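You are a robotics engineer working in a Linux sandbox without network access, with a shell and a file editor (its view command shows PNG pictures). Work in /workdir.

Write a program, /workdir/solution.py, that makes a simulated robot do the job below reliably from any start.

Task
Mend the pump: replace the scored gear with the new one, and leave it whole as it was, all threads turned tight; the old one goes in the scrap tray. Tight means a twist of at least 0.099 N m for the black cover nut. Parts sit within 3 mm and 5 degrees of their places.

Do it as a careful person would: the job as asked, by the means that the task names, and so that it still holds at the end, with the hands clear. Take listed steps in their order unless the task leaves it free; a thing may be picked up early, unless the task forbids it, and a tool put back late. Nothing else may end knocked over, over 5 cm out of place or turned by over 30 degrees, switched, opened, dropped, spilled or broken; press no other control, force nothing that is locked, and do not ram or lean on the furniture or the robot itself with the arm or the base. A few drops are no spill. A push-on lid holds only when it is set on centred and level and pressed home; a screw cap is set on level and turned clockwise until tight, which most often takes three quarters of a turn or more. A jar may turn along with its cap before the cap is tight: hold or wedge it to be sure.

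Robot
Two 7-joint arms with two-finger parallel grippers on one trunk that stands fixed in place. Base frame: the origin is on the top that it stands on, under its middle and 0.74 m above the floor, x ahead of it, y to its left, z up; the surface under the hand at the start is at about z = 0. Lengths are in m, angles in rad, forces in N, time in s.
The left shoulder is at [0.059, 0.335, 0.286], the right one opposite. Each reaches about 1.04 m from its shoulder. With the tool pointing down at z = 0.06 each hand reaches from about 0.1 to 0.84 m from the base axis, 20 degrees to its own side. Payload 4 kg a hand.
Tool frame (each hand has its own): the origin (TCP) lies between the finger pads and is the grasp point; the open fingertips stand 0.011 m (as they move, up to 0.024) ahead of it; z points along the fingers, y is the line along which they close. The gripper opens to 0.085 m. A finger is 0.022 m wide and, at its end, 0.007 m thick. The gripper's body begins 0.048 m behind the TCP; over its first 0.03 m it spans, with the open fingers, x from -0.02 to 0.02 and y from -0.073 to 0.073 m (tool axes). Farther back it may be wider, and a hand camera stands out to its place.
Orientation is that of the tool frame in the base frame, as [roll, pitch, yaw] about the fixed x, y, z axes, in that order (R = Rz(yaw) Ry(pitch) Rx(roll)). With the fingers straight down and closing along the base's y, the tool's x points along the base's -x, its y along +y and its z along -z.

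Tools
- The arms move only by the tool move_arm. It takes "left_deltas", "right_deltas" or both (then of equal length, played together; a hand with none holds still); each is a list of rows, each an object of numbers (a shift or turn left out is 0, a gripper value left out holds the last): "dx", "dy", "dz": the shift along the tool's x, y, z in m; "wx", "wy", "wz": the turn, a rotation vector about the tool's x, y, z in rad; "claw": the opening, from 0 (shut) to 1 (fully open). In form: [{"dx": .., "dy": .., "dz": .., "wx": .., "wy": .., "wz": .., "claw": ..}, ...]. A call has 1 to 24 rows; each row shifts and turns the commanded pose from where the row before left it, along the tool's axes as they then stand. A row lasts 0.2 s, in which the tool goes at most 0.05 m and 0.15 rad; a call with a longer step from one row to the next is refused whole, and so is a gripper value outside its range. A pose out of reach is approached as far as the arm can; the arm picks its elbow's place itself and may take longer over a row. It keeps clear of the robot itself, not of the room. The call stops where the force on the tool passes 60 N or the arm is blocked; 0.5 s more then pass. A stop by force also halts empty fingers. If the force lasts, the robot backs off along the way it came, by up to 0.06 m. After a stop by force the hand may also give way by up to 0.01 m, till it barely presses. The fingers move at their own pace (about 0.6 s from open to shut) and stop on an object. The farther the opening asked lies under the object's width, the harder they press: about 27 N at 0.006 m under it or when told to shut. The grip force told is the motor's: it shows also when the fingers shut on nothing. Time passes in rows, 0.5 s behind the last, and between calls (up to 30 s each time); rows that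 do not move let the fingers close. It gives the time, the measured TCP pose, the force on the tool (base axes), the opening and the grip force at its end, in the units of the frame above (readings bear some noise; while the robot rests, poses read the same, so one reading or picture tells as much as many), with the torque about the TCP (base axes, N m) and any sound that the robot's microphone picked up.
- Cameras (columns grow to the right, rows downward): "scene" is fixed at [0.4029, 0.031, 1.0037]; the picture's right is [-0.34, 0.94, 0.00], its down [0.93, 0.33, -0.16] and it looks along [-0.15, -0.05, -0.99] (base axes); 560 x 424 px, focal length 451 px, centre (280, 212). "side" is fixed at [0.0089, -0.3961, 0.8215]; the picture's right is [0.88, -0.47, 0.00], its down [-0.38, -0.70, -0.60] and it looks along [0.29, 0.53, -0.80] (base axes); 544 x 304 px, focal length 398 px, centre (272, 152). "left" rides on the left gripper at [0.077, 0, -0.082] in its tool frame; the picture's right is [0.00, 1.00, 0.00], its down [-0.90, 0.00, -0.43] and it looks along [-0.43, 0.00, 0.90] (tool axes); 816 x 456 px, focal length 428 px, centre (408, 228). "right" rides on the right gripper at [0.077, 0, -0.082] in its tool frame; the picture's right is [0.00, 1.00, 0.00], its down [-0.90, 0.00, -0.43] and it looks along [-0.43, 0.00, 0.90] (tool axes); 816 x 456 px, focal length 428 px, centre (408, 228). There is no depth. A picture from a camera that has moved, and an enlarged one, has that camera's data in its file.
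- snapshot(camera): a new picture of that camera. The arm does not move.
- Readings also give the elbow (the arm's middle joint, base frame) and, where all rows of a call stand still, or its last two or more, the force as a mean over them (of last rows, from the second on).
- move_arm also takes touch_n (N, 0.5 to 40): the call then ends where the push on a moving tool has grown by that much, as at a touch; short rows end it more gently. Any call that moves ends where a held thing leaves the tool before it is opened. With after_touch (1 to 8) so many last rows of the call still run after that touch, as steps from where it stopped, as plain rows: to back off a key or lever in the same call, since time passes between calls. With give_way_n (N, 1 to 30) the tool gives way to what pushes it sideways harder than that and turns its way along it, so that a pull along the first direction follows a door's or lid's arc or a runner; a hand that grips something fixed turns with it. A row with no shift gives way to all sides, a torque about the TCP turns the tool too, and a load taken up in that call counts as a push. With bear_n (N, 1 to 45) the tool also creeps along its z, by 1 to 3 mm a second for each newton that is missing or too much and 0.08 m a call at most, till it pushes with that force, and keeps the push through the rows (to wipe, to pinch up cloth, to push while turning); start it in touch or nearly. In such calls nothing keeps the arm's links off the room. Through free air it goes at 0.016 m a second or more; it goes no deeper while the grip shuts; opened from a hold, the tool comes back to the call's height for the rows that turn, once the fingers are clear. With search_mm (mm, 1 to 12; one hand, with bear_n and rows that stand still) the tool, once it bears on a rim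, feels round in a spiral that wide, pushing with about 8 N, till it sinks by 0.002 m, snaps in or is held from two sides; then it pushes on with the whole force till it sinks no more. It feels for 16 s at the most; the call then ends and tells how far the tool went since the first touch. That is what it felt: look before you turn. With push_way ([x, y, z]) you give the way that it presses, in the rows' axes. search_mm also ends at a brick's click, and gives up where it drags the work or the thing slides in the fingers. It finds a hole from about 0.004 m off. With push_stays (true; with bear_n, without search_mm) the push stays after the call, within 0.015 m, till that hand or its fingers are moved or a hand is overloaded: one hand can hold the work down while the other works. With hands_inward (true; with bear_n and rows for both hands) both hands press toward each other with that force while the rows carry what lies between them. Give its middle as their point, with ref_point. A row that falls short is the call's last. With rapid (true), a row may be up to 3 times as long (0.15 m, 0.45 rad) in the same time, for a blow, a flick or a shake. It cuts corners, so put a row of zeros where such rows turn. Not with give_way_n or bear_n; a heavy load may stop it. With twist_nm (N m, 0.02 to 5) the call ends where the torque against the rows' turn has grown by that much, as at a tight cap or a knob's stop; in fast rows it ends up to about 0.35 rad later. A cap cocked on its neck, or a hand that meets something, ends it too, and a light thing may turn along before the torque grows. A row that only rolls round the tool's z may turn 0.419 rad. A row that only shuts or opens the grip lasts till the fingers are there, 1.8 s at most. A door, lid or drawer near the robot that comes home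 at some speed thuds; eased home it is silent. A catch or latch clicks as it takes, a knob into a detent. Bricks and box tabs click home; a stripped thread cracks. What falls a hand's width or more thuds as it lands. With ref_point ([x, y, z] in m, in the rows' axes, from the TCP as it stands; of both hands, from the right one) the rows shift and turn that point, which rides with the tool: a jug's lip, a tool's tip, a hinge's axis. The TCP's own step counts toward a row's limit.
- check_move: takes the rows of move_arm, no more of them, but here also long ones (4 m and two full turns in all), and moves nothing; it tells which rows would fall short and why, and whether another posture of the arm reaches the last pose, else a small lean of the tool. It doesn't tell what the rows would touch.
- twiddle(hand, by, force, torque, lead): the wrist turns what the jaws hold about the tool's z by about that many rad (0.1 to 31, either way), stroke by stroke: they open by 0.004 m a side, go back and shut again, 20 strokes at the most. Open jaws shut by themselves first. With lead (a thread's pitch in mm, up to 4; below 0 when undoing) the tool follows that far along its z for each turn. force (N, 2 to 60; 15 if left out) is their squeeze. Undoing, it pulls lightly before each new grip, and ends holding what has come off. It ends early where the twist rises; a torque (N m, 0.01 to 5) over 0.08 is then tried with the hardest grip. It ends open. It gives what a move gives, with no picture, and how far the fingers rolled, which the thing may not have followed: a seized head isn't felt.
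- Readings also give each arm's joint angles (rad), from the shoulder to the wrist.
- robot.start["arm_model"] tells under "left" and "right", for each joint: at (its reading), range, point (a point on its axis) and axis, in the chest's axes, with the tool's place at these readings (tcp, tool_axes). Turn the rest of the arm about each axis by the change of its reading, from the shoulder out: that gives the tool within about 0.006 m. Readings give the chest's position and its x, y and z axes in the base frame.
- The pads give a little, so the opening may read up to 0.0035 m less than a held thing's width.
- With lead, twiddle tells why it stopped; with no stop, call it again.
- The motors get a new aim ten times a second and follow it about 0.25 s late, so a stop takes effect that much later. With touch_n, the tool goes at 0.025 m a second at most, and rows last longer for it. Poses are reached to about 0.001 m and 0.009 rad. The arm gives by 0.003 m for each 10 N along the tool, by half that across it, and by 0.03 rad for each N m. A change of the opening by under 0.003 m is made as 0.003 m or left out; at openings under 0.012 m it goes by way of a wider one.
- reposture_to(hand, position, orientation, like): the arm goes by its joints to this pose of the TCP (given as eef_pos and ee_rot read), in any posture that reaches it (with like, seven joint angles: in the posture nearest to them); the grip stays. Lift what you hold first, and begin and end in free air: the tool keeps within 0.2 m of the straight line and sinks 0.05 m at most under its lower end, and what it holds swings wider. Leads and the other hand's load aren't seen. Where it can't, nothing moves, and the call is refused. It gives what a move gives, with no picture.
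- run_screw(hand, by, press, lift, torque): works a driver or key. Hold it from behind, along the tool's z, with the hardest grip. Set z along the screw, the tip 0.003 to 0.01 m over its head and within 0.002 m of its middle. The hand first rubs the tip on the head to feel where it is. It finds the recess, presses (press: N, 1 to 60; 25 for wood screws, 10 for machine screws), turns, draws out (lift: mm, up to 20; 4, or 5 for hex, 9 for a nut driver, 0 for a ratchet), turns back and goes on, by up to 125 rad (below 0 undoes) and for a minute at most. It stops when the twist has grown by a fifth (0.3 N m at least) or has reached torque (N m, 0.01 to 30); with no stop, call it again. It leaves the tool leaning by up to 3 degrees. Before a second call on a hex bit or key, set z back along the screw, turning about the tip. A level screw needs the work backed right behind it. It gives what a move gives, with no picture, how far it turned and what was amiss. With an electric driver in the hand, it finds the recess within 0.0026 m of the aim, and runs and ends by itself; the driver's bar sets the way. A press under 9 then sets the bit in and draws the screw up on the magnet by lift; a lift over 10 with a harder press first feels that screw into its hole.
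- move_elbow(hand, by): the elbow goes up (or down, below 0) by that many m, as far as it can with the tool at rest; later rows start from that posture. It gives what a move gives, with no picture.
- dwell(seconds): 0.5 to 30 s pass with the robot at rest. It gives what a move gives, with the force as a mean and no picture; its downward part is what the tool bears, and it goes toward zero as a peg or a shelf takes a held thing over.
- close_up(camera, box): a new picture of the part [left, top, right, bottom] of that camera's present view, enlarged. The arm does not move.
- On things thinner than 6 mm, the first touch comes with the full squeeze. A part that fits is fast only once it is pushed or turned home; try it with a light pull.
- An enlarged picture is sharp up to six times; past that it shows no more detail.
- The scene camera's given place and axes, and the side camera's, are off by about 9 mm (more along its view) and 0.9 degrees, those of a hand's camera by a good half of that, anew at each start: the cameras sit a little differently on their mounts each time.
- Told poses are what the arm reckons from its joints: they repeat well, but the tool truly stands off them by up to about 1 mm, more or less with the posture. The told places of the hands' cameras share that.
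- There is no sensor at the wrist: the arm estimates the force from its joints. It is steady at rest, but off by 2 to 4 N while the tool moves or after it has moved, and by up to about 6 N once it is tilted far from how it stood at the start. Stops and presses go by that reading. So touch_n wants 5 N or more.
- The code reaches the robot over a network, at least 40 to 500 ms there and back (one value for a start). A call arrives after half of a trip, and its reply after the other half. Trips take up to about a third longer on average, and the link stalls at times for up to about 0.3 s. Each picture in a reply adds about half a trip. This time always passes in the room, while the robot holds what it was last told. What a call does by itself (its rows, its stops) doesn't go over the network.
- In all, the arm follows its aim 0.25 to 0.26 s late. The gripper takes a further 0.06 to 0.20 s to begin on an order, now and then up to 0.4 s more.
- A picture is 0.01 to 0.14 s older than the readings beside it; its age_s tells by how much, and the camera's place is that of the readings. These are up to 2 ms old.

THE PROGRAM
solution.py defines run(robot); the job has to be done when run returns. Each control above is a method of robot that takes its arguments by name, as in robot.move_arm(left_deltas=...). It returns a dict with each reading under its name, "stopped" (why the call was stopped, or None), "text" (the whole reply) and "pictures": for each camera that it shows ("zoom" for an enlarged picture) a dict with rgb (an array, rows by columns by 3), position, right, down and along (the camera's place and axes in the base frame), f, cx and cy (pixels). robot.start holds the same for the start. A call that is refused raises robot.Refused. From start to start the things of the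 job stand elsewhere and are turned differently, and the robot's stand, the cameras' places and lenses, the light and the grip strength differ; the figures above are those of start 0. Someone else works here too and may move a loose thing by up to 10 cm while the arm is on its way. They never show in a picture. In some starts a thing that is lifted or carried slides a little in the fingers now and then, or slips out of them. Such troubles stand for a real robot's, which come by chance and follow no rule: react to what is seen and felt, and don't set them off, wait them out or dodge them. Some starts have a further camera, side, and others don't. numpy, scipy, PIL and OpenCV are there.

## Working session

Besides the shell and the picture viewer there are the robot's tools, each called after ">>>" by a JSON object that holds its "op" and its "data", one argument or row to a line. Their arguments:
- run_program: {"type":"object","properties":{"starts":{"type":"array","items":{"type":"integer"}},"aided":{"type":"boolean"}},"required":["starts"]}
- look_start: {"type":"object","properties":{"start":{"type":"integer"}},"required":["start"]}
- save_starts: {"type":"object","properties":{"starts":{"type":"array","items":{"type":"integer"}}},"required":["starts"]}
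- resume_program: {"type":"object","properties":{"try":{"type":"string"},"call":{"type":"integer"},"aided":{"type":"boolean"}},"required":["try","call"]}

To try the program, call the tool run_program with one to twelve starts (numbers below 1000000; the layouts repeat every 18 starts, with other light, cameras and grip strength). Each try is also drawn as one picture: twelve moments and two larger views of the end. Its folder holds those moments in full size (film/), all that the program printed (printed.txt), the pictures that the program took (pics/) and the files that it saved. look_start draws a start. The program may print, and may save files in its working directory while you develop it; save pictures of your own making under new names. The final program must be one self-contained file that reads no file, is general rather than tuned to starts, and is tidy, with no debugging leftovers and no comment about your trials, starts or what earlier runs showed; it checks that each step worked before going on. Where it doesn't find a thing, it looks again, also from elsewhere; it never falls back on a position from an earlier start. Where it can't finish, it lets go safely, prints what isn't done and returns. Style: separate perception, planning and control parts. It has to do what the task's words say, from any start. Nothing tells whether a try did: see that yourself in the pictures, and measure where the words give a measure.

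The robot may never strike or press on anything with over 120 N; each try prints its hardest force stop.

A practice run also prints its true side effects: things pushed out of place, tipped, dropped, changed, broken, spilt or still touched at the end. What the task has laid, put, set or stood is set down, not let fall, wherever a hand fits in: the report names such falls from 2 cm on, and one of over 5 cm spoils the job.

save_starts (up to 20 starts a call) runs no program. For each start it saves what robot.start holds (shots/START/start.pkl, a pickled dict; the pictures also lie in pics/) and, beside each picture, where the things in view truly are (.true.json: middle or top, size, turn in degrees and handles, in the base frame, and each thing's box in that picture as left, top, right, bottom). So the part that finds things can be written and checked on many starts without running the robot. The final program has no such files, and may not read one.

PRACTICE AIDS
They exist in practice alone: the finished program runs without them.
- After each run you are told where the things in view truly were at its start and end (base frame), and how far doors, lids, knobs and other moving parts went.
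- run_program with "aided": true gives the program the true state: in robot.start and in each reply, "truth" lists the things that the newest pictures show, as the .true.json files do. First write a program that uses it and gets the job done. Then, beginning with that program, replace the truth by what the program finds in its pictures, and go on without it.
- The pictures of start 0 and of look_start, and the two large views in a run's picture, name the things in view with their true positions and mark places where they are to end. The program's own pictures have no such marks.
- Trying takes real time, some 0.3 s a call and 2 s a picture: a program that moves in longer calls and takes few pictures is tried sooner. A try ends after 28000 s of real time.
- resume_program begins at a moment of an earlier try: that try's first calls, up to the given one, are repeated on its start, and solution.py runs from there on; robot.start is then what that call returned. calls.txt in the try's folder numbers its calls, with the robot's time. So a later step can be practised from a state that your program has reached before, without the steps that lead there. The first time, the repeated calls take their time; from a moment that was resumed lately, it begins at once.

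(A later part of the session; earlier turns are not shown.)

View /workdir/view/a.png

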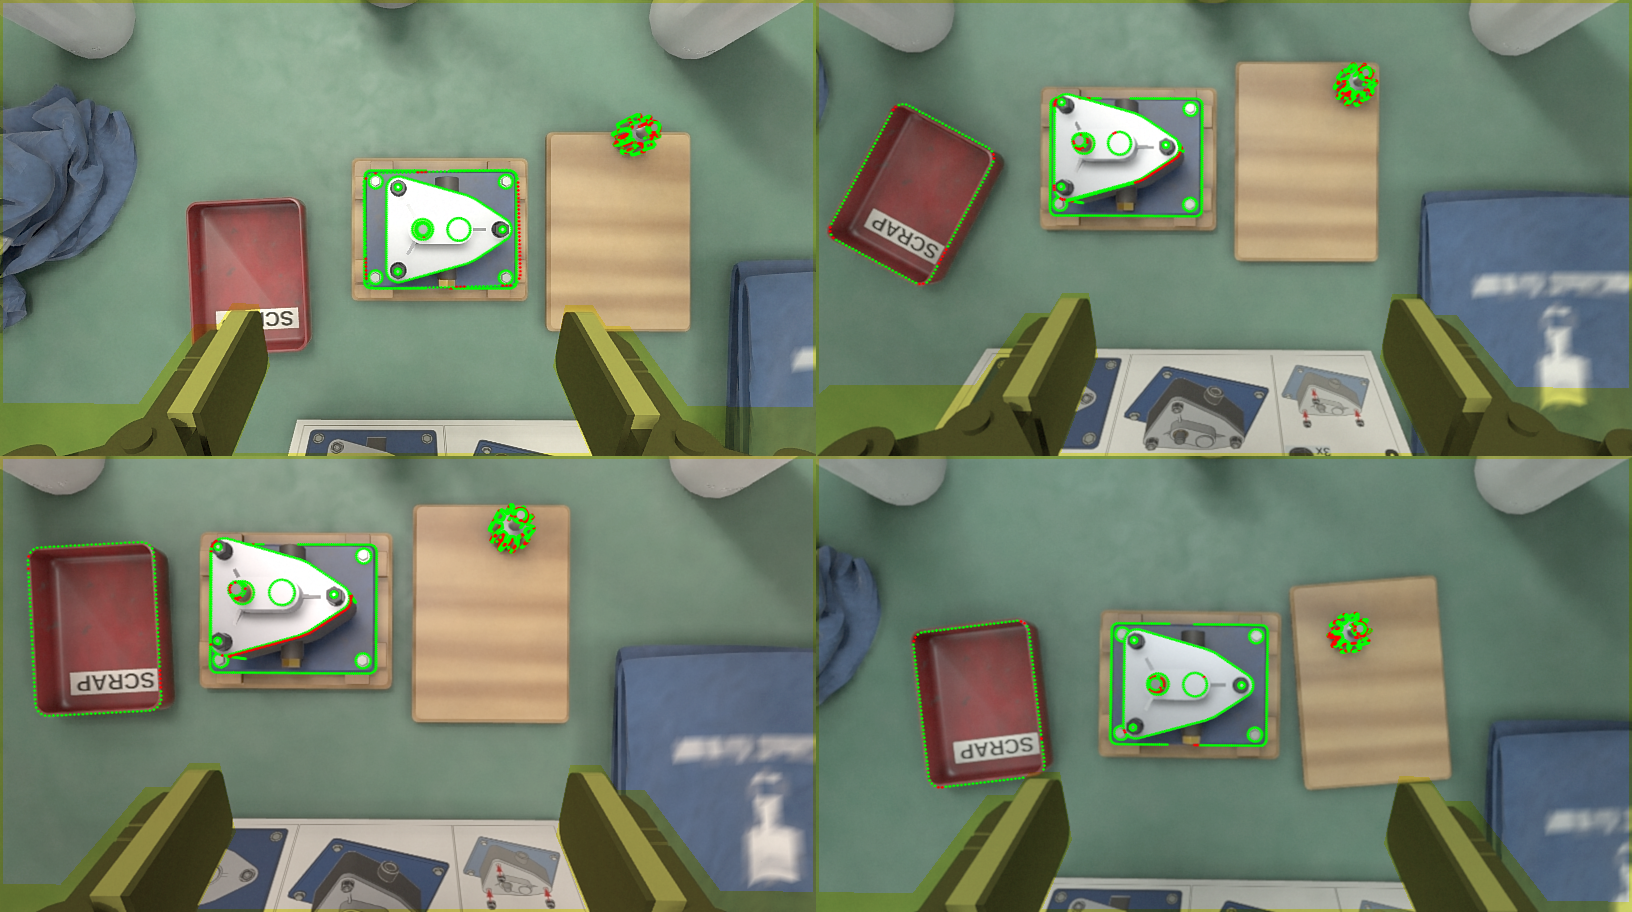

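```bash
cd /workdir; ls; cat src/a_geometry.py
```

```text
pics
runs
shots
solution.py
src
start0
tools
view
"""Replaces the scored gear of a gear pump with the new one.

The nuts and the cover come off, the scored gear goes into the scrap tray, the new gear is meshed
with the drive gear, and the cover and the nuts go back on, each nut turned tight.

Parts: geometry, perception, planning, control, and the job itself. Poses are 4 x 4 matrices.
"""
import functools
import math
from dataclasses import dataclass

import cv2
import numpy as np
from scipy.spatial.transform import Rotation

MM = 1e-3
DEG = math.pi / 180
X, Y, Z = np.eye(3)


class Trouble(Exception):
    """A step did not work out and cannot be put right."""


# ======================================================================================
# Geometry
# ======================================================================================

def pose(position=(0, 0, 0), turn=(0, 0, 0)):
    """A pose from a position and a rotation vector."""
    T = np.eye(4)
    T[:3, :3] = cv2.Rodrigues(np.array(turn, float))[0]
    T[:3, 3] = position
    return T


def upright(position, yaw=0.0):
    return pose(position, (0, 0, yaw))


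def inverse(T):
    out = np.eye(4)
    out[:3, :3] = T[:3, :3].T
    out[:3, 3] = -T[:3, :3].T @ T[:3, 3]
    return out


def carry(T, points):
    return np.asarray(points) @ T[:3, :3].T + T[:3, 3]


def shifted(T, by):
    """The pose moved along the base axes."""
    return pose(by) @ T


def turn_of(T):
    return Rotation.from_matrix(T[:3, :3]).as_rotvec()


def yaw_of(T):
    return math.atan2(T[1, 0] - T[0, 1], T[0, 0] + T[1, 1])


def tilt_of(T):
    return math.acos(np.clip(T[2, 2], -1, 1))


def wrap(angle, period=2 * math.pi):
    return (angle + period / 2) % period - period / 2


def unit(v):
    return v / np.maximum(np.linalg.norm(v, axis=-1, keepdims=True), 1e-12)


def length(v):
    return float(np.linalg.norm(v))
```

```bash
cd /workdir; cat src/b_edges.py
```

```text
# ======================================================================================
# Perception: edge models and fitting them to pictures
# ======================================================================================

WORK_AREA = ((0.04, 0.66), (-0.52, 0.52))


def ring(x, y, radius, corners=36, turn=0.0):
    angles = turn + np.arange(corners) * 2 * math.pi / corners
    return np.stack([x + radius * np.cos(angles), y + radius * np.sin(angles)], 1)


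def hull(*outlines):
    points = np.concatenate(outlines)
    return points[cv2.convexHull(points.astype(np.float32), returnPoints=False).ravel()]


class Shape:
    """The edges of a part, and a height map that tells which of them an eye can see.

    It is built from upright blocks and holes whose outlines run anticlockwise, in mm. The edges are
    sampled every `spacing` mm. `face` is the height of its most telling outline, and it looks the
    same after a turn by `period`. A shape that is not `maskable` belongs to the gripper itself.
    """

    def __init__(self, radius, spacing, face=0.0, period=2 * math.pi, maskable=True):
        self.radius, self.spacing, self.face, self.period, self.maskable = radius, spacing, face, period, maskable
        self.cell, self.step = spacing / 8, 1.25 * spacing * MM
        self.heights = np.full((int(2 * radius / self.cell),) * 2, -np.inf, np.float32)
        self.samples = np.zeros((0, 13))

    def block(self, outline, foot, top, edges=("top", "sides")):
        inside = self._mask(outline)
        self.heights[inside] = np.maximum(self.heights[inside], top)
        self._outline(outline, foot, top, edges)

    def hole(self, outline, foot, top, edges=("top",)):
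        inside = self._mask(outline)
        self.heights[inside] = np.minimum(self.heights[inside], foot)
        self._outline(outline[::-1], foot, top, edges)

    def _mask(self, outline):
        mask = np.zeros(self.heights.shape, np.uint8)
        cells = (outline + self.radius) / self.cell - 0.5
        cv2.fillPoly(mask, [np.round(cells * 16).astype(np.int32)], 1, shift=4)
        return mask > 0

    def _outline(self, outline, foot, top, edges):
        """Adds samples as rows of: point, tangent, normals of the two faces, smooth or not."""
        corners = np.pad(outline, ((0, 0), (0, 1)))
        sides = np.roll(corners, -1, 0) - corners
        spans = np.linalg.norm(sides, axis=1)
        tangents = unit(sides)
        normals = np.cross(tangents, Z)
        count = max(12, round(spans.sum() / self.spacing))
        along = (np.arange(count) + 0.37) * spans.sum() / count
        side = np.searchsorted(np.cumsum(spans), along)
        rim = corners[side] + tangents[side] * (along - (np.cumsum(spans) - spans)[side])[:, None]
        if "top" in edges:
            self._add(rim + top * Z, tangents[side], normals[side], Z, False)
        if "foot" in edges:
            self._add(rim + foot * Z, tangents[side], normals[side], normals[side], False)
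        if "sides" in edges:
            before = np.roll(normals, 1, 0)
            smooth = (before * normals).sum(1) > math.cos(35 * DEG)
            count = max(1, round((top - foot) / self.spacing))
            for height in foot + (np.arange(count) + 0.5) * (top - foot) / count:
                self._add(corners + height * Z, Z, before, normals, smooth)

    def _add(self, points, tangents, first, second, smooth):
        columns = np.broadcast_arrays(points, tangents, first, second)
        flags = np.broadcast_to(smooth, len(points))[:, None]
        self.samples = np.vstack([self.samples, np.hstack([*columns, flags])])

    def drop(self, unwanted):
        """Leaves out the samples for which unwanted(x, y, z) holds."""
        self.samples = self.samples[~unwanted(*self.samples[:, :3].T)]

    def visible(self, eye):
        """Which samples are edges in sight of an eye at this place (m, in the shape's frame)."""
        rows = self.samples
        rays = unit(eye / MM - rows[:, :3])
        first, second = (rows[:, 6:9] * rays).sum(1) > 0, (rows[:, 9:12] * rays).sum(1) > 0
        index = np.flatnonzero(np.where(rows[:, 12] > 0, first != second, first | second))
        starts = rows[index, :3] + 2.5 * self.cell * unit(rows[index, 6:9] + rows[index, 9:12])
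        steps = self.cell * np.cumsum(np.linspace(1, 10, 60))
        path = starts[:, None] + steps[:, None] * rays[index, None]
        cells = np.clip(((path[..., :2] + self.radius) / self.cell).astype(int), 0, len(self.heights) - 1)
        return index[(self.heights[cells[..., 1], cells[..., 0]] <= path[..., 2]).all(1)]

    def edges(self, eye):
        """The points (m) and tangents of the edges in sight."""
        rows = self.samples[self.visible(eye)]
        return rows[:, :3] * MM, rows[:, 3:6]


class View:
    """One picture, with the camera's pose in the base frame."""

    def __init__(self, picture, camera):
        self.rgb = np.asarray(picture["rgb"], np.float32)
        self.f = picture["f"]
        self.centre = np.array([picture["cx"], picture["cy"]]) - 0.5
        self.camera = camera
        self.clear = np.zeros(self.rgb.shape[:2], np.uint8)
        self.clear[3:-3, 3:-3] = 1
        self._blurred, self._directions = {}, {}

    def pixels(self, points):
        """Where points given in the camera's frame show."""
        return self.centre + self.f * points[..., :2] / np.maximum(points[..., 2:], 1e-3)

    def project(self, points):
        return self.pixels(carry(inverse(self.camera), points))

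    def hide(self, points):
        """Marks the part of the picture that a convex body (camera's frame) covers."""
        outline = cv2.convexHull(np.round(self.pixels(points)).astype(np.int32))
        cv2.fillConvexPoly(self.clear, outline, 0)

    def is_clear(self, pixels):
        return lookup(self.clear, pixels, cv2.INTER_NEAREST) > 0

    def blurred(self, sigma):
        level = max(0, round(2 * math.log2(sigma / 0.7)))
        if level not in self._blurred:
            self._blurred[level] = cv2.GaussianBlur(self.rgb, (0, 0), 0.7 * 2 ** (level / 2))
        return self._blurred[level]

    def directions(self, sigma):
        level = max(0, round(math.log2(sigma)))
        if level not in self._directions:
            self._directions[level] = edge_directions(self.blurred(1.0), 2.0 ** level)
        return self._directions[level]

    def plan(self, height, cell):
        """The work area as it would look from straight above if it all lay at this height.

        Gives the image, which of its cells are in sight, and their places.
        """
        x, y = np.meshgrid(*(np.arange(*span, cell, dtype=np.float32) for span in WORK_AREA))
        places = np.dstack([x, y, np.full_like(x, height)])
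        pixels = self.project(places)
        blur = 0.4 * cell * self.f / (self.camera[2, 3] - height)
        return lookup(self.blurred(blur), pixels), self.is_clear(pixels), places

    def lines(self, T, points, tangents):
        """Pixels and unit normals of edges of a shape that stands at T in the camera's frame."""
        here = self.pixels(carry(T, points))
        along = unit(self.pixels(carry(T, points + 1e-4 * tangents)) - here)
        return here, along[:, ::-1] * (1, -1)

    def nearest_edges(self, pixels, normals, reach):
        """How far along its normal each pixel lies from a clear edge, and how clear that is (0 to 1)."""
        step = max(0.6, reach / 9)
        offsets = np.arange(-11, 12) * step
        across = pixels[:, None] + offsets[:, None] * normals[:, None]
        along = normals[:, None, ::-1] * (1, -1) * max(step, 1.5)
        image = self.blurred(0.8 * step)
        profile = sum(lookup(image, across + k * along) for k in (-1, 0, 1)) / 3
        slope = np.linalg.norm(profile[:, 2:] - profile[:, :-2], axis=2)
        contrast = slope / (profile[:, 1:-1].mean(2) + 25)
        left, middle, right = slope[:, :-2], slope[:, 1:-1], slope[:, 2:]
        strength = np.where((middle > left) & (middle >= right), contrast[:, 1:-1], 0)
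        strength = strength ** 2 / (strength ** 2 + 0.1 ** 2)
        best = np.argmax(strength * np.exp(-(offsets[2:-2] / reach) ** 2), axis=1)
        rows = np.arange(len(pixels))
        left, middle, right = left[rows, best], middle[rows, best], right[rows, best]
        fraction = 0.5 * (right - left) / np.maximum(2 * middle - left - right, 1e-6)
        return offsets[2:-2][best] + np.clip(fraction, -1, 1) * step, strength[rows, best]


def edge_directions(image, sigma):
    """Cosine and sine of twice the gradient's angle, fading to 0 where there is no edge."""
    image = np.log(image + 15)
    gx, gy = (cv2.Sobel(image, -1, *order, scale=1 / 8) for order in ((1, 0), (0, 1)))
    xx, yy, xy = (cv2.transform(a * b, np.ones((1, 3))) for a, b in ((gx, gx), (gy, gy), (gx, gy)))
    tensor = cv2.GaussianBlur(np.dstack([xx - yy, 2 * xy, xx + yy]), (0, 0), 1.0)
    return cv2.GaussianBlur(tensor[..., :2] / (tensor[..., 2:] + 0.03 ** 2), (0, 0), sigma)


def doubled(normals):
    return np.stack([2 * normals[:, 0] ** 2 - 1, 2 * normals[:, 0] * normals[:, 1]], 1)


def lookup(image, pixels, how=cv2.INTER_LINEAR):
    """The image's values at any array of pixel positions; 0 outside it."""
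    flat = pixels.reshape(-1, 2).astype(np.float32)
    padded = np.zeros((len(flat) // 1024 + 1, 1024, 2), np.float32)
    padded.reshape(-1, 2)[:len(flat)] = flat
    values = cv2.remap(image, padded, None, how).reshape(-1, *image.shape[2:])
    return values[:len(flat)].reshape(*pixels.shape[:-1], *image.shape[2:])


def sighted(shape, view, T):
    """The edges of a shape at T (camera's frame) that the picture should show."""
    points, tangents = shape.edges(inverse(T)[:3, 3])
    pixels = view.pixels(carry(T, points))
    inside = np.all((pixels > 3) & (pixels < np.array(view.clear.shape[::-1]) - 4), axis=1)
    keep = view.is_clear(pixels) if shape.maskable else inside
    return points[keep], tangents[keep]


def adjust(sightings, spread, reaches):
    """Finds the parameters that lay edge models on the edges in pictures.

    Each sighting is (shape, view, place); place(x) gives the shape's pose in the camera's frame.
    `spread` is how far each parameter may well lie from 0, `reaches` how far (m) to look for an
    edge in each round. Returns the parameters, and the share of each model's edges that were found.
    """
    spread = np.asarray(spread, float)
    x = np.zeros(len(spread))
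    for reach in reaches:
        matches = []
        for shape, view, place in sightings:
            T = place(x)
            points, tangents = sighted(shape, view, T)
            if len(points) < 12:
                matches.append(None)
                continue
            pixels, normals = view.lines(T, points, tangents)
            scale = max(2.0, reach * view.f / carry(T, points)[:, 2].mean())
            offsets, strength = view.nearest_edges(pixels, normals, scale)
            matches.append((points, pixels + offsets[:, None] * normals, normals, strength, scale / 3))
        found = [(view, place, match) for (_, view, place), match in zip(sightings, matches) if match]
        if not found:
            return x, [0.0] * len(sightings)

        def misses(x):
            return np.concatenate([((view.pixels(carry(place(x), m[0])) - m[1]) * m[2]).sum(1) / m[4]
                                   for view, place, m in found])

        strength = np.concatenate([m[3] for *_, m in found])
        miss = misses(x)
        slopes = np.stack([(misses(x + 1e-3 * row) - miss) / 1e-3 for row in np.diag(spread)], 1)
        change = np.zeros(len(x))
        for _ in range(5):
            weights = 0.25 * strength / (1 + (miss + slopes @ change) ** 2) ** 2
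            normal = slopes.T @ (slopes * weights[:, None]) + np.eye(len(x))
            change = -np.linalg.solve(normal, slopes.T @ (weights * miss) + x / spread)
        x = x + change * spread
    hits = iter(np.split((np.abs(misses(x)) < 1.5) & (strength > 0.3), np.cumsum([len(m[0]) for *_, m in found])))
    return x, [float(next(hits).mean()) if match else 0.0 for match in matches]


def agreement(shape, view, T, shifts, tolerance):
    """For a shape at T, moved by each shift (camera's frame): how well the picture's edges follow it."""
    points, tangents = shape.edges(inverse(T)[:3, 3])
    if len(points) < 12:
        return np.zeros(len(shifts))
    pick = np.linspace(0, len(points) - 1, min(160, len(points))).astype(int)
    _, normals = view.lines(T, points[pick], tangents[pick])
    pixels = view.pixels((carry(T, points[pick]) + shifts[:, None]).astype(np.float32))
    votes = (lookup(view.directions(tolerance * view.f / T[2, 3]), pixels) * doubled(normals)).sum(2)
    if not shape.maskable:
        return votes.mean(1)
    clear = view.is_clear(pixels)
    return (votes * clear).sum(1) / np.maximum(clear.sum(1), 0.4 * len(pick))


def grid(spans, steps):
    """All combinations of evenly spaced values within plus or minus each span."""
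    axes = [np.linspace(-span, span, 2 * math.ceil(span / step - 1e-6) + 1)
            for span, step in np.broadcast(spans, steps)]
    return np.stack(np.meshgrid(*axes, indexing="ij"), -1).reshape(-1, len(axes))


def change(x):
    """A pose from a shift and three turns: about z first, then about y, then about x."""
    return pose(x[:3], x[3] * X) @ pose(turn=x[4] * Y) @ pose(turn=x[5] * Z)


def locate(shape, view, frame, spans, spread, within=np.eye(4), tries=3):
    """Finds a shape that is expected at frame @ within; gives its pose and the share of edges found.

    It is searched within `spans` (three shifts and three turns of the frame). What has no span may
    still be off by `spread`.
    """
    spans = np.asarray(spans, float)
    step = shape.step
    seen = inverse(view.camera) @ frame
    shifts = grid(spans[:3], step)
    starts = []
    for turn in grid(spans[3:], step / (0.6 * shape.radius * MM)):
        T = seen @ change([0, 0, 0, *turn]) @ within
        scores = agreement(shape, view, T, shifts @ seen[:3, :3].T, step / 2)
        starts.append((scores.max(), np.r_[shifts[scores.argmax()], turn]))
    spread = np.where(spans > 0, np.maximum(spans, spread), spread)
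    found = []
    for _, start in sorted(starts, key=lambda item: -item[0])[:tries]:
        x, (support,) = adjust([(shape, view, lambda x: seen @ change(start + x) @ within)], spread,
                               step * np.array([1.2, 0.8, 0.5, 0.3, 0.2]))
        found.append((frame @ change(start + x) @ within, support))
    return max(found, key=lambda item: item[1])


def peaks(score, places, apart, count):
    """The cells of the highest scores, at least `apart` (m) from one another."""
    score = score.copy()
    for _ in range(count):
        cell = np.unravel_index(np.argmax(score), score.shape)
        if score[cell] <= 0:
            return
        yield cell
        score[np.abs(places[..., :2] - places[cell][:2]).max(2) < apart] = 0


def scan(shape, view, floor, count):
    """The likeliest poses anywhere in the picture of a shape that stands upright at this height."""
    cell = 0.75 * shape.step
    image, clear, places = view.plan(floor + shape.face * MM, cell)
    field = edge_directions(image, 0.7) * cv2.erode(clear.astype(np.uint8), np.ones((7, 7)))[..., None]
    rim = shape.samples[(np.abs(shape.samples[:, 2] - shape.face) < 0.01) & (shape.samples[:, 5] == 0)]
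    half = math.ceil(np.linalg.norm(rim[:, :2], axis=1).max() * MM / cell)
    best, best_yaw = np.zeros(clear.shape, np.float32), np.zeros(clear.shape, np.float32)
    for yaw in np.arange(0, shape.period, min(2 / half, shape.period / 6)):
        turn = upright((0, 0, 0), yaw)
        columns, rows = (np.round(carry(turn, rim[:, :3])[:, :2] * MM / cell).astype(int) + half).T
        kernel = np.zeros((2 * half + 1, 2 * half + 1, 2), np.float32)
        np.add.at(kernel, (rows, columns), -doubled(carry(turn, rim[:, 3:6])) / len(rim))
        score = sum(cv2.filter2D(field[..., k], -1, kernel[..., k]) for k in (0, 1))
        best_yaw[score > best] = yaw
        best = np.maximum(best, score)
    return [upright((*places[cell][:2], floor), best_yaw[cell]) for cell in peaks(best, places, half * cell, count)]
```

```bash
cd /workdir; cat src/c_models.py; cat tools/dev.py; cat tools/lib1.py
```

```text
# ======================================================================================
# Perception: the parts' shapes (mm)
# ======================================================================================
# The pump's frame lies on the bench under its middle, with y toward the single stud.

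STUDS = ((0, 51), (-38, -43), (38, -43))
DRIVE, IDLER = (0, -21), (0, 11)
POCKET_FLOOR, BODY_TOP, COVER_TOP, STUD_TOP, PUMP_TOP = 44.0, 68.0, 76.25, 88.3, 106.0
BOARD_TOP, TRAY_FLOOR, TRAY_RIM = 14.0, 4.0, 30.0
TOOTH, FLAT, PITCH = 36 * DEG, 60 * DEG, 1.25


def rounded_box(half_x, half_y, radius):
    return hull(*(ring(a * (half_x - radius), b * (half_y - radius), radius, 24) for a in (1, -1) for b in (1, -1)))


def housing_outline():
    return hull(*(ring(*stud, 11.05, 48) for stud in STUDS), ring(*DRIVE, 33.1, 24), ring(*IDLER, 33.1, 24))


def add_cover(shape, foot):
    shape.block(housing_outline(), foot, foot + COVER_TOP - BODY_TOP, ("top", "foot"))
    shape.block(hull(ring(*DRIVE, 13), ring(*IDLER, 13)), foot, foot + 24, ())
    shape.block(ring(*DRIVE, 9.2), foot + 24, foot + 25.5, ("top",))
    shape.block(ring(*IDLER, 10), foot + 24, foot + 27.2, ("top",))


def add_shaft(shape, centre, foot, top):
    shape.block(ring(*centre, 6.5), foot, top - 1.55)
    shape.block(ring(*centre, 5), top - 1.55, top, ("top",))


@functools.cache
def pump_shape(covered):
    shape = Shape(100, 2, face=COVER_TOP if covered else BODY_TOP)
    shape.block(rounded_box(62.1, 80.1, 6.4), BOARD_TOP, 20.7, ("top",))
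    for x, y in ((50.1, 68.1), (-50.1, 68.1), (50.1, -68.1), (-50.1, -68.1)):
        shape.block(ring(x, y, 7.15), 24, 24.8, ("top",))
        shape.block(ring(x, y, 5), 24.8, 29, ())
    shape.block(rounded_box(60, 11, 1) + (0, -5), 24, 60, ())
    shape.block(housing_outline(), 24, BODY_TOP, ("sides",) if covered else ("sides", "top"))
    if covered:
        add_cover(shape, BODY_TOP)
    else:
        for centre in (DRIVE, IDLER):
            shape.hole(ring(*centre, 20.6), POCKET_FLOOR, BODY_TOP)
        shape.drop(lambda x, y, z: (np.abs(x) < 21) & (np.abs(y + 5) < 9))
    add_shaft(shape, DRIVE, BODY_TOP + (25.5 if covered else 0), PUMP_TOP)
    for stud in STUDS:
        shape.block(ring(*stud, 7 if covered else 4), BODY_TOP, 84, () if covered else ("sides",))
        shape.block(ring(*stud, 2.6), 84, STUD_TOP, ("top",))
    return shape


@functools.cache
def cover_shape():
    shape = Shape(70, 1.5, face=COVER_TOP - BODY_TOP)
    add_cover(shape, 0)
    for stud in STUDS:
        shape.hole(ring(*stud, 4.43), 0, COVER_TOP - BODY_TOP)
    shape.hole(ring(*DRIVE, 7.1), 0, 25.5)
    return shape


def teeth(flank):
    """A gear's outline from one flank's (radius, half width) points; a tooth points along x."""
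    tooth = np.concatenate([np.array(flank) * (1, -1), flank[::-1]])
    return np.concatenate([tooth @ upright((0, 0, 0), k * TOOTH)[:2, :2].T for k in range(10)])


@functools.cache
def gear_shape(sunk=False, top=46.0):
    """A gear; of one that is sunk in the pump only the top and the shaft show."""
    shape = Shape(22, 0.9, face=24, period=TOOTH)
    flanks = () if sunk else ("foot", "sides")
    shape.block(teeth([(11.6, 2.6), (14.3, 2.5), (17, 1.8), (19.2, 0.8)]), 1.3, 22.5, flanks)
    shape.block(teeth([(11.6, 1.45), (15, 1.33), (18.2, 0.75)]), 22.5, 24, ("top",))
    add_shaft(shape, (0, 0), 24, top)
    return shape


@functools.cache
def nut_shape():
    """A flange nut; two of its corners lie on x."""
    shape = Shape(10, 0.5, face=11.05, period=FLAT)
    shape.block(ring(0, 0, 7.84), 0, 0.6, ("foot",))
    shape.block(ring(0, 0, 7.5, 6), 2, 10.23)
    shape.block(ring(0, 0, 6.8, 6), 10.23, 11.05, ("top",))
    shape.hole(ring(0, 0, 4.15), 0, 11.05)
    return shape


@functools.cache
def tray_shape():
    shape = Shape(100, 4, face=TRAY_RIM, period=math.pi)
    shape.block(rounded_box(60, 80, 12), 0, TRAY_RIM, ("top",))
    return shape


@functools.cache
def pad_shape():
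    """A finger pad: y runs along the finger and is 0 at its tip, z is 0 on the gripping face."""
    shape = Shape(40, 0.8, maskable=False)
    outline = hull(ring(6.07, -4.93, 4.93, 32), ring(-6.07, -4.93, 4.93, 32), np.array([[11, -37.62], [-11, -37.62]]))
    shape.block(outline, -6.63, -1.58, ("foot", "sides"))
    shape.block(outline, -1.58, 0, ("foot", "top"))
    shape.drop(lambda x, y, z: (y < -37.61) & (np.abs(x) < 10.99))
    return shape


def fingertip(opening):
    """How far the fingertips stand ahead of the grasp point; their linkage swings on an arc."""
    return math.sqrt(0.05715 ** 2 - (opening / 2 - 0.0056) ** 2) - 0.03268


def pad_pose(opening, side):
    """Where the pad on one side (0 or 1) stands in the hand's frame."""
    return upright((0, 0, 0), side * math.pi) @ pose((0, -opening / 2 - 0.12 * MM, -fingertip(opening)), -X * math.pi / 2)


def finger_boxes(opening):
    """The corners of boxes (hand's frame) that together enclose both fingers."""
    face, tip = opening / 2 / MM, -fingertip(opening) / MM
    boxes = (((-11, 11.3), (face - 0.1, face + 7.2), (tip + 1, tip + 38)),
             ((-8, 8), (face, face + 16), (tip + 6, tip + 38)),
             ((-14, 14), (face + 2, face + 40), (tip + 38, 60)))
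    return [np.array([(x, side * y, z) for x in xs for y in ys for z in zs]) * MM
            for xs, ys, zs in boxes for side in (1, -1)]
import sys,glob,pickle,os,time
sys.path.insert(0,'/workdir/tools')
for f in sorted(glob.glob('/workdir/src/[a-%s]_*.py'%os.environ.get('UPTO','z'))): exec(compile(open(f).read(),f,'exec'))
from rect import load,rect,save
np.set_printoptions(precision=3,suppress=True,linewidth=200)
FL=pose(turn=X*math.pi)
def handof(d):
    T=np.eye(4);T[:3,:3]=d['R'];T[:3,3]=d['p'];return T@FL
MOUNTS={k:FL@v for k,v in pickle.load(open('/workdir/view/mounts.pkl','rb')).items()}
def oldview(n):
    d=load(n);m=MOUNTS[n[9:].split('/')[0]+d['hand'][0]];H=handof(d);v=View(d,H@m)
    for b in finger_boxes(d['w']): v.hide(carry(inverse(m),b))
    return v,H
def overlay(view,items,scale=1,gamma=0.7,crop=None):
    """items: (shape, pose in base)"""
    im=cv2.resize((255*(view.rgb/255)**gamma).astype('u1'),None,fx=scale,fy=scale,interpolation=cv2.INTER_CUBIC)
    im[cv2.resize(view.clear,None,fx=scale,fy=scale,interpolation=cv2.INTER_NEAREST)==0,2]//=2
    allp=[]
    for shape,T in items:
        T=inverse(view.camera)@T;p,t=sighted(shape,view,T)
        if not len(p): continue
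        px,n=view.lines(T,p,t);o,s=view.nearest_edges(px,n,3);allp.append(px)
        for q,a,b in zip((px+.5)*scale-.5,o,s):
            cv2.circle(im,tuple(np.round(q*16).astype(int)),int(16*0.8),(0,255,0) if abs(a)<1 and b>.3 else (255,0,0),-1,cv2.LINE_AA,4)
    if crop and allp:
        c=np.concatenate(allp);c=(c.min(0)+c.max(0))/2*scale;w,h=crop
        x=int(np.clip(c[0]-w/2,0,max(0,im.shape[1]-w)));y=int(np.clip(c[1]-h/2,0,max(0,im.shape[0]-h)));im=im[y:y+h,x:x+w]
    return im
def fmt(T): return '(%.1f %.1f %.1f) yaw %.1f tilt %.1f'%(*(T[:3,3]*1e3),yaw_of(T)/DEG,tilt_of(T)/DEG)
import numpy as np, pickle, math
from scipy.spatial.transform import Rotation as Rot
from PIL import Image
LOG=open('log.txt','a',buffering=1)
def log(*a): print(*a,file=LOG)
def down(yaw=0.0, tilt=0.0):
    R0=np.array([[-1,0,0],[0,1,0],[0,0,-1.]])
    return Rot.from_euler('z',yaw).as_matrix()@R0@Rot.from_euler('y',tilt).as_matrix()
class Arm:
    def __init__(s,robot,hand):
        s.r=robot;s.h=hand;s.upd(robot.start);s.cp=s.p.copy();s.cR=s.R.copy();s.n=0
    def upd(s,rep):
        s.rep=rep
        s.p=np.array(rep[s.h+'_eef_pos']);s.R=Rot.from_euler('xyz',rep[s.h+'_ee_rot']).as_matrix()
        s.w=rep[s.h+'_width'];s.f=np.array(rep[s.h+'_wrist_force']);s.q=np.array(rep[s.h+'_joint angles'])
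        return rep
    def rows(s,p,R,claw=None,step=0.04,turn=0.14,n=None):
        dp=np.asarray(p)-s.cp; rv=Rot.from_matrix(s.cR.T@R).as_rotvec()
        n=n or max(1,math.ceil(np.linalg.norm(dp)/step),math.ceil(np.linalg.norm(rv)/turn))
        out=[];Rc=s.cR
        for i in range(n):
            d=Rc.T@dp/n;w=rv/n
            row=dict(dx=d[0],dy=d[1],dz=d[2],wx=w[0],wy=w[1],wz=w[2])
            row={k:float(v) for k,v in row.items()}
            if claw is not None: row['claw']=claw/0.085
            out.append(row);Rc=Rc@Rot.from_rotvec(w).as_matrix()
        return out
    def play(s,rows,**k):
        for i in range(0,len(rows),24):
            part=rows[i:i+24]
            rep=s.upd(s.r.move_arm(**{s.h+'_deltas':part},**k))
            path=[(s.cp,s.cR)]
            for r in part:
                p,R=path[-1]
                d=np.array([r.get(a,0) for a in('dx','dy','dz')]);w=np.array([r.get(a,0) for a in('wx','wy','wz')])
                for u in np.arange(1,21)/20: path.append((p+R@d*u,R@Rot.from_rotvec(w*u).as_matrix()))
            if rep['stopped']:
                log('STOP',rep['stopped'])
                s.cp,s.cR=min(path,key=lambda a:np.linalg.norm(a[0]-s.p)+0.05*np.linalg.norm(a[1]-s.R));break
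            s.cp,s.cR=path[-1]
            if 'bear_n' in k: s.cp=s.cp+s.cR[:,2]*((s.p-s.cp)@s.cR[:,2])
        return rep
    def st(s,tag=''):
        r=s.rep;h=s.h
        log(h[0],tag,'t',r['time'],'p',s.p,'err mm',np.round((s.p-s.cp)*1e3,1),'mrad',np.round(Rot.from_matrix(s.cR.T@s.R).as_rotvec()*1e3).astype(int),'w',s.w,'ff',r[h+'_finger_force'],'F',s.f,'Tz',r[h+'_wrist_torque'][2],'q',np.round(s.q,2))
    def go(s,p,R=None,claw=None,step=0.04,turn=0.14,tag='go',**k):
        R=s.cR if R is None else R
        rep=s.play(s.rows(p,R,claw,step,turn),**k);s.st(tag)
        return rep
    def grip(s,width):
        rep=s.play([{'claw':float(np.clip(width/0.085,0,1))}]);s.st('grip');return rep
    def roll(s,a,dz=0,per=0.41,**k):
        n=math.ceil(abs(a)/per)
        if dz: k['rapid']=True
        rep=s.play([{'wz':a/n,'dz':dz/n}]*n,**k);s.st('roll %.2f'%a);return rep
    def look(s,name,P=None,half=60):
        pic=s.r.snapshot(camera=s.h)['pictures'][s.h];s.save(pic,name)
        if P is not None:
            u,v=proj(pic,P);H,W=pic['rgb'].shape[:2]
            u=np.clip(u,half*1.79,W-half*1.79);v=np.clip(v,half,H-half)
            box=[int(u-half*1.79),int(v-half),int(u+half*1.79),int(v+half)]
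            s.save(s.r.close_up(camera=s.h,box=box)['pictures']['zoom'],name+'z')
    def save(s,pic,name):
        d=dict(pic);d.update(p=s.p,R=s.R,w=s.w,q=s.q,hand=s.h);pickle.dump(d,open(name+'.pkl','wb'))
        Image.fromarray(np.asarray(pic['rgb']).astype('uint8')).save(name+'.png')
def proj(pic,P):
    d=np.asarray(P)-pic['position'];z=d@pic['along']
    return np.stack([pic['cx']+pic['f']*(d@pic['right'])/z,pic['cy']+pic['f']*(d@pic['down'])/z],-1)
def things(rep,name):
    T=rep['truth']
    if isinstance(T,dict): T=T.get('things',T)
    return [t for t in T if t['name']==name and 'centre' in t]
def truth(A,*names):
    rep=A.r.snapshot(camera='scene')
    T=rep['truth']
    for t in T:
        if any(n in t['name'] for n in names) and 'centre' in t: log('   truth',t['name'],t['centre'],t.get('yaw'),t.get('tilt'),t.get('foot_top_z'),t.get('size'))
def ring(L,name,P,z,yaws,half,back=0.035):
    y0=None
    for i,yaw in enumerate(yaws):
        R=down(yaw)
        if y0 is not None and abs(yaw-y0)>2.5: L.go(L.cp,down((yaw+y0)/2))
        L.go(np.array([P[0],P[1],z])+R[:,0]*back,R);y0=yaw
        L.look(f'{name}{i}',P,half)
class Kin:
    def __init__(s,start,hand):
        m=start['arm_model'][hand];c=np.array(start['chest position'])
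        s.q0=np.array(m['at']);s.pt=np.array(m['point'])+c;s.ax=np.array(m['axis']);s.ax/=np.linalg.norm(s.ax,axis=1)[:,None]
        s.tcp=np.array(m['tcp'])+c;s.R0=np.array(m['tool_axes']).T;s.lim=np.array(m['range'])
    def fk(s,q):
        R=np.eye(3);t=np.zeros(3);P=[];A=[]
        for p,a,d in zip(s.pt,s.ax,q-s.q0):
            P.append(R@p+t);A.append(R@a);r=Rot.from_rotvec(a*d).as_matrix()
            t=t+R@(p-r@p);R=R@r
        return R@s.tcp+t,R@s.R0,np.array(P),np.array(A)
def up(A,by=0.3):
    try: A.upd(A.r.move_elbow(hand=A.h,by=by))
    except A.r.Refused as e: log('refused',e)
    A.st('elbow');log('  elbow',A.rep[A.h+'_elbow'])
def turn_to(A,p,yaw0,yaw1,**k):
    n=max(1,math.ceil(abs(yaw1-yaw0)/1.5));p0=A.cp.copy();rows=[]
    for i in range(1,n+1): A.go(p0+(np.array(p)-p0)*i/n,down(yaw0+(yaw1-yaw0)*i/n),**k)
def descend(A,p,R,z0,stages=3,**k):
    """come down to p from z0, correcting by the measured error"""
    off=np.zeros(3);rot=np.zeros(3)
    for z in np.linspace(z0,p[2],stages+1):
        t=np.array([p[0],p[1],z]);A.go(t+off,Rot.from_rotvec(rot).as_matrix()@R,step=0.02,tag='desc',**k)
        off+=t-A.p;rot+=Rot.from_matrix(R@A.R.T).as_rotvec()
        log('    miss mm',np.round((A.p-t)*1e3,1),np.round(Rot.from_matrix(R@A.R.T).as_rotvec()*1e3))
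def box(A,name,b):
    A.save(A.r.close_up(camera=A.h,box=b)['pictures']['zoom'],name)
def sync(A,g=0.5):
    A.cp=A.cp+g*(A.p-A.cp);A.cR=A.cR@Rot.from_rotvec(0.3*Rot.from_matrix(A.cR.T@A.R).as_rotvec()).as_matrix()
```

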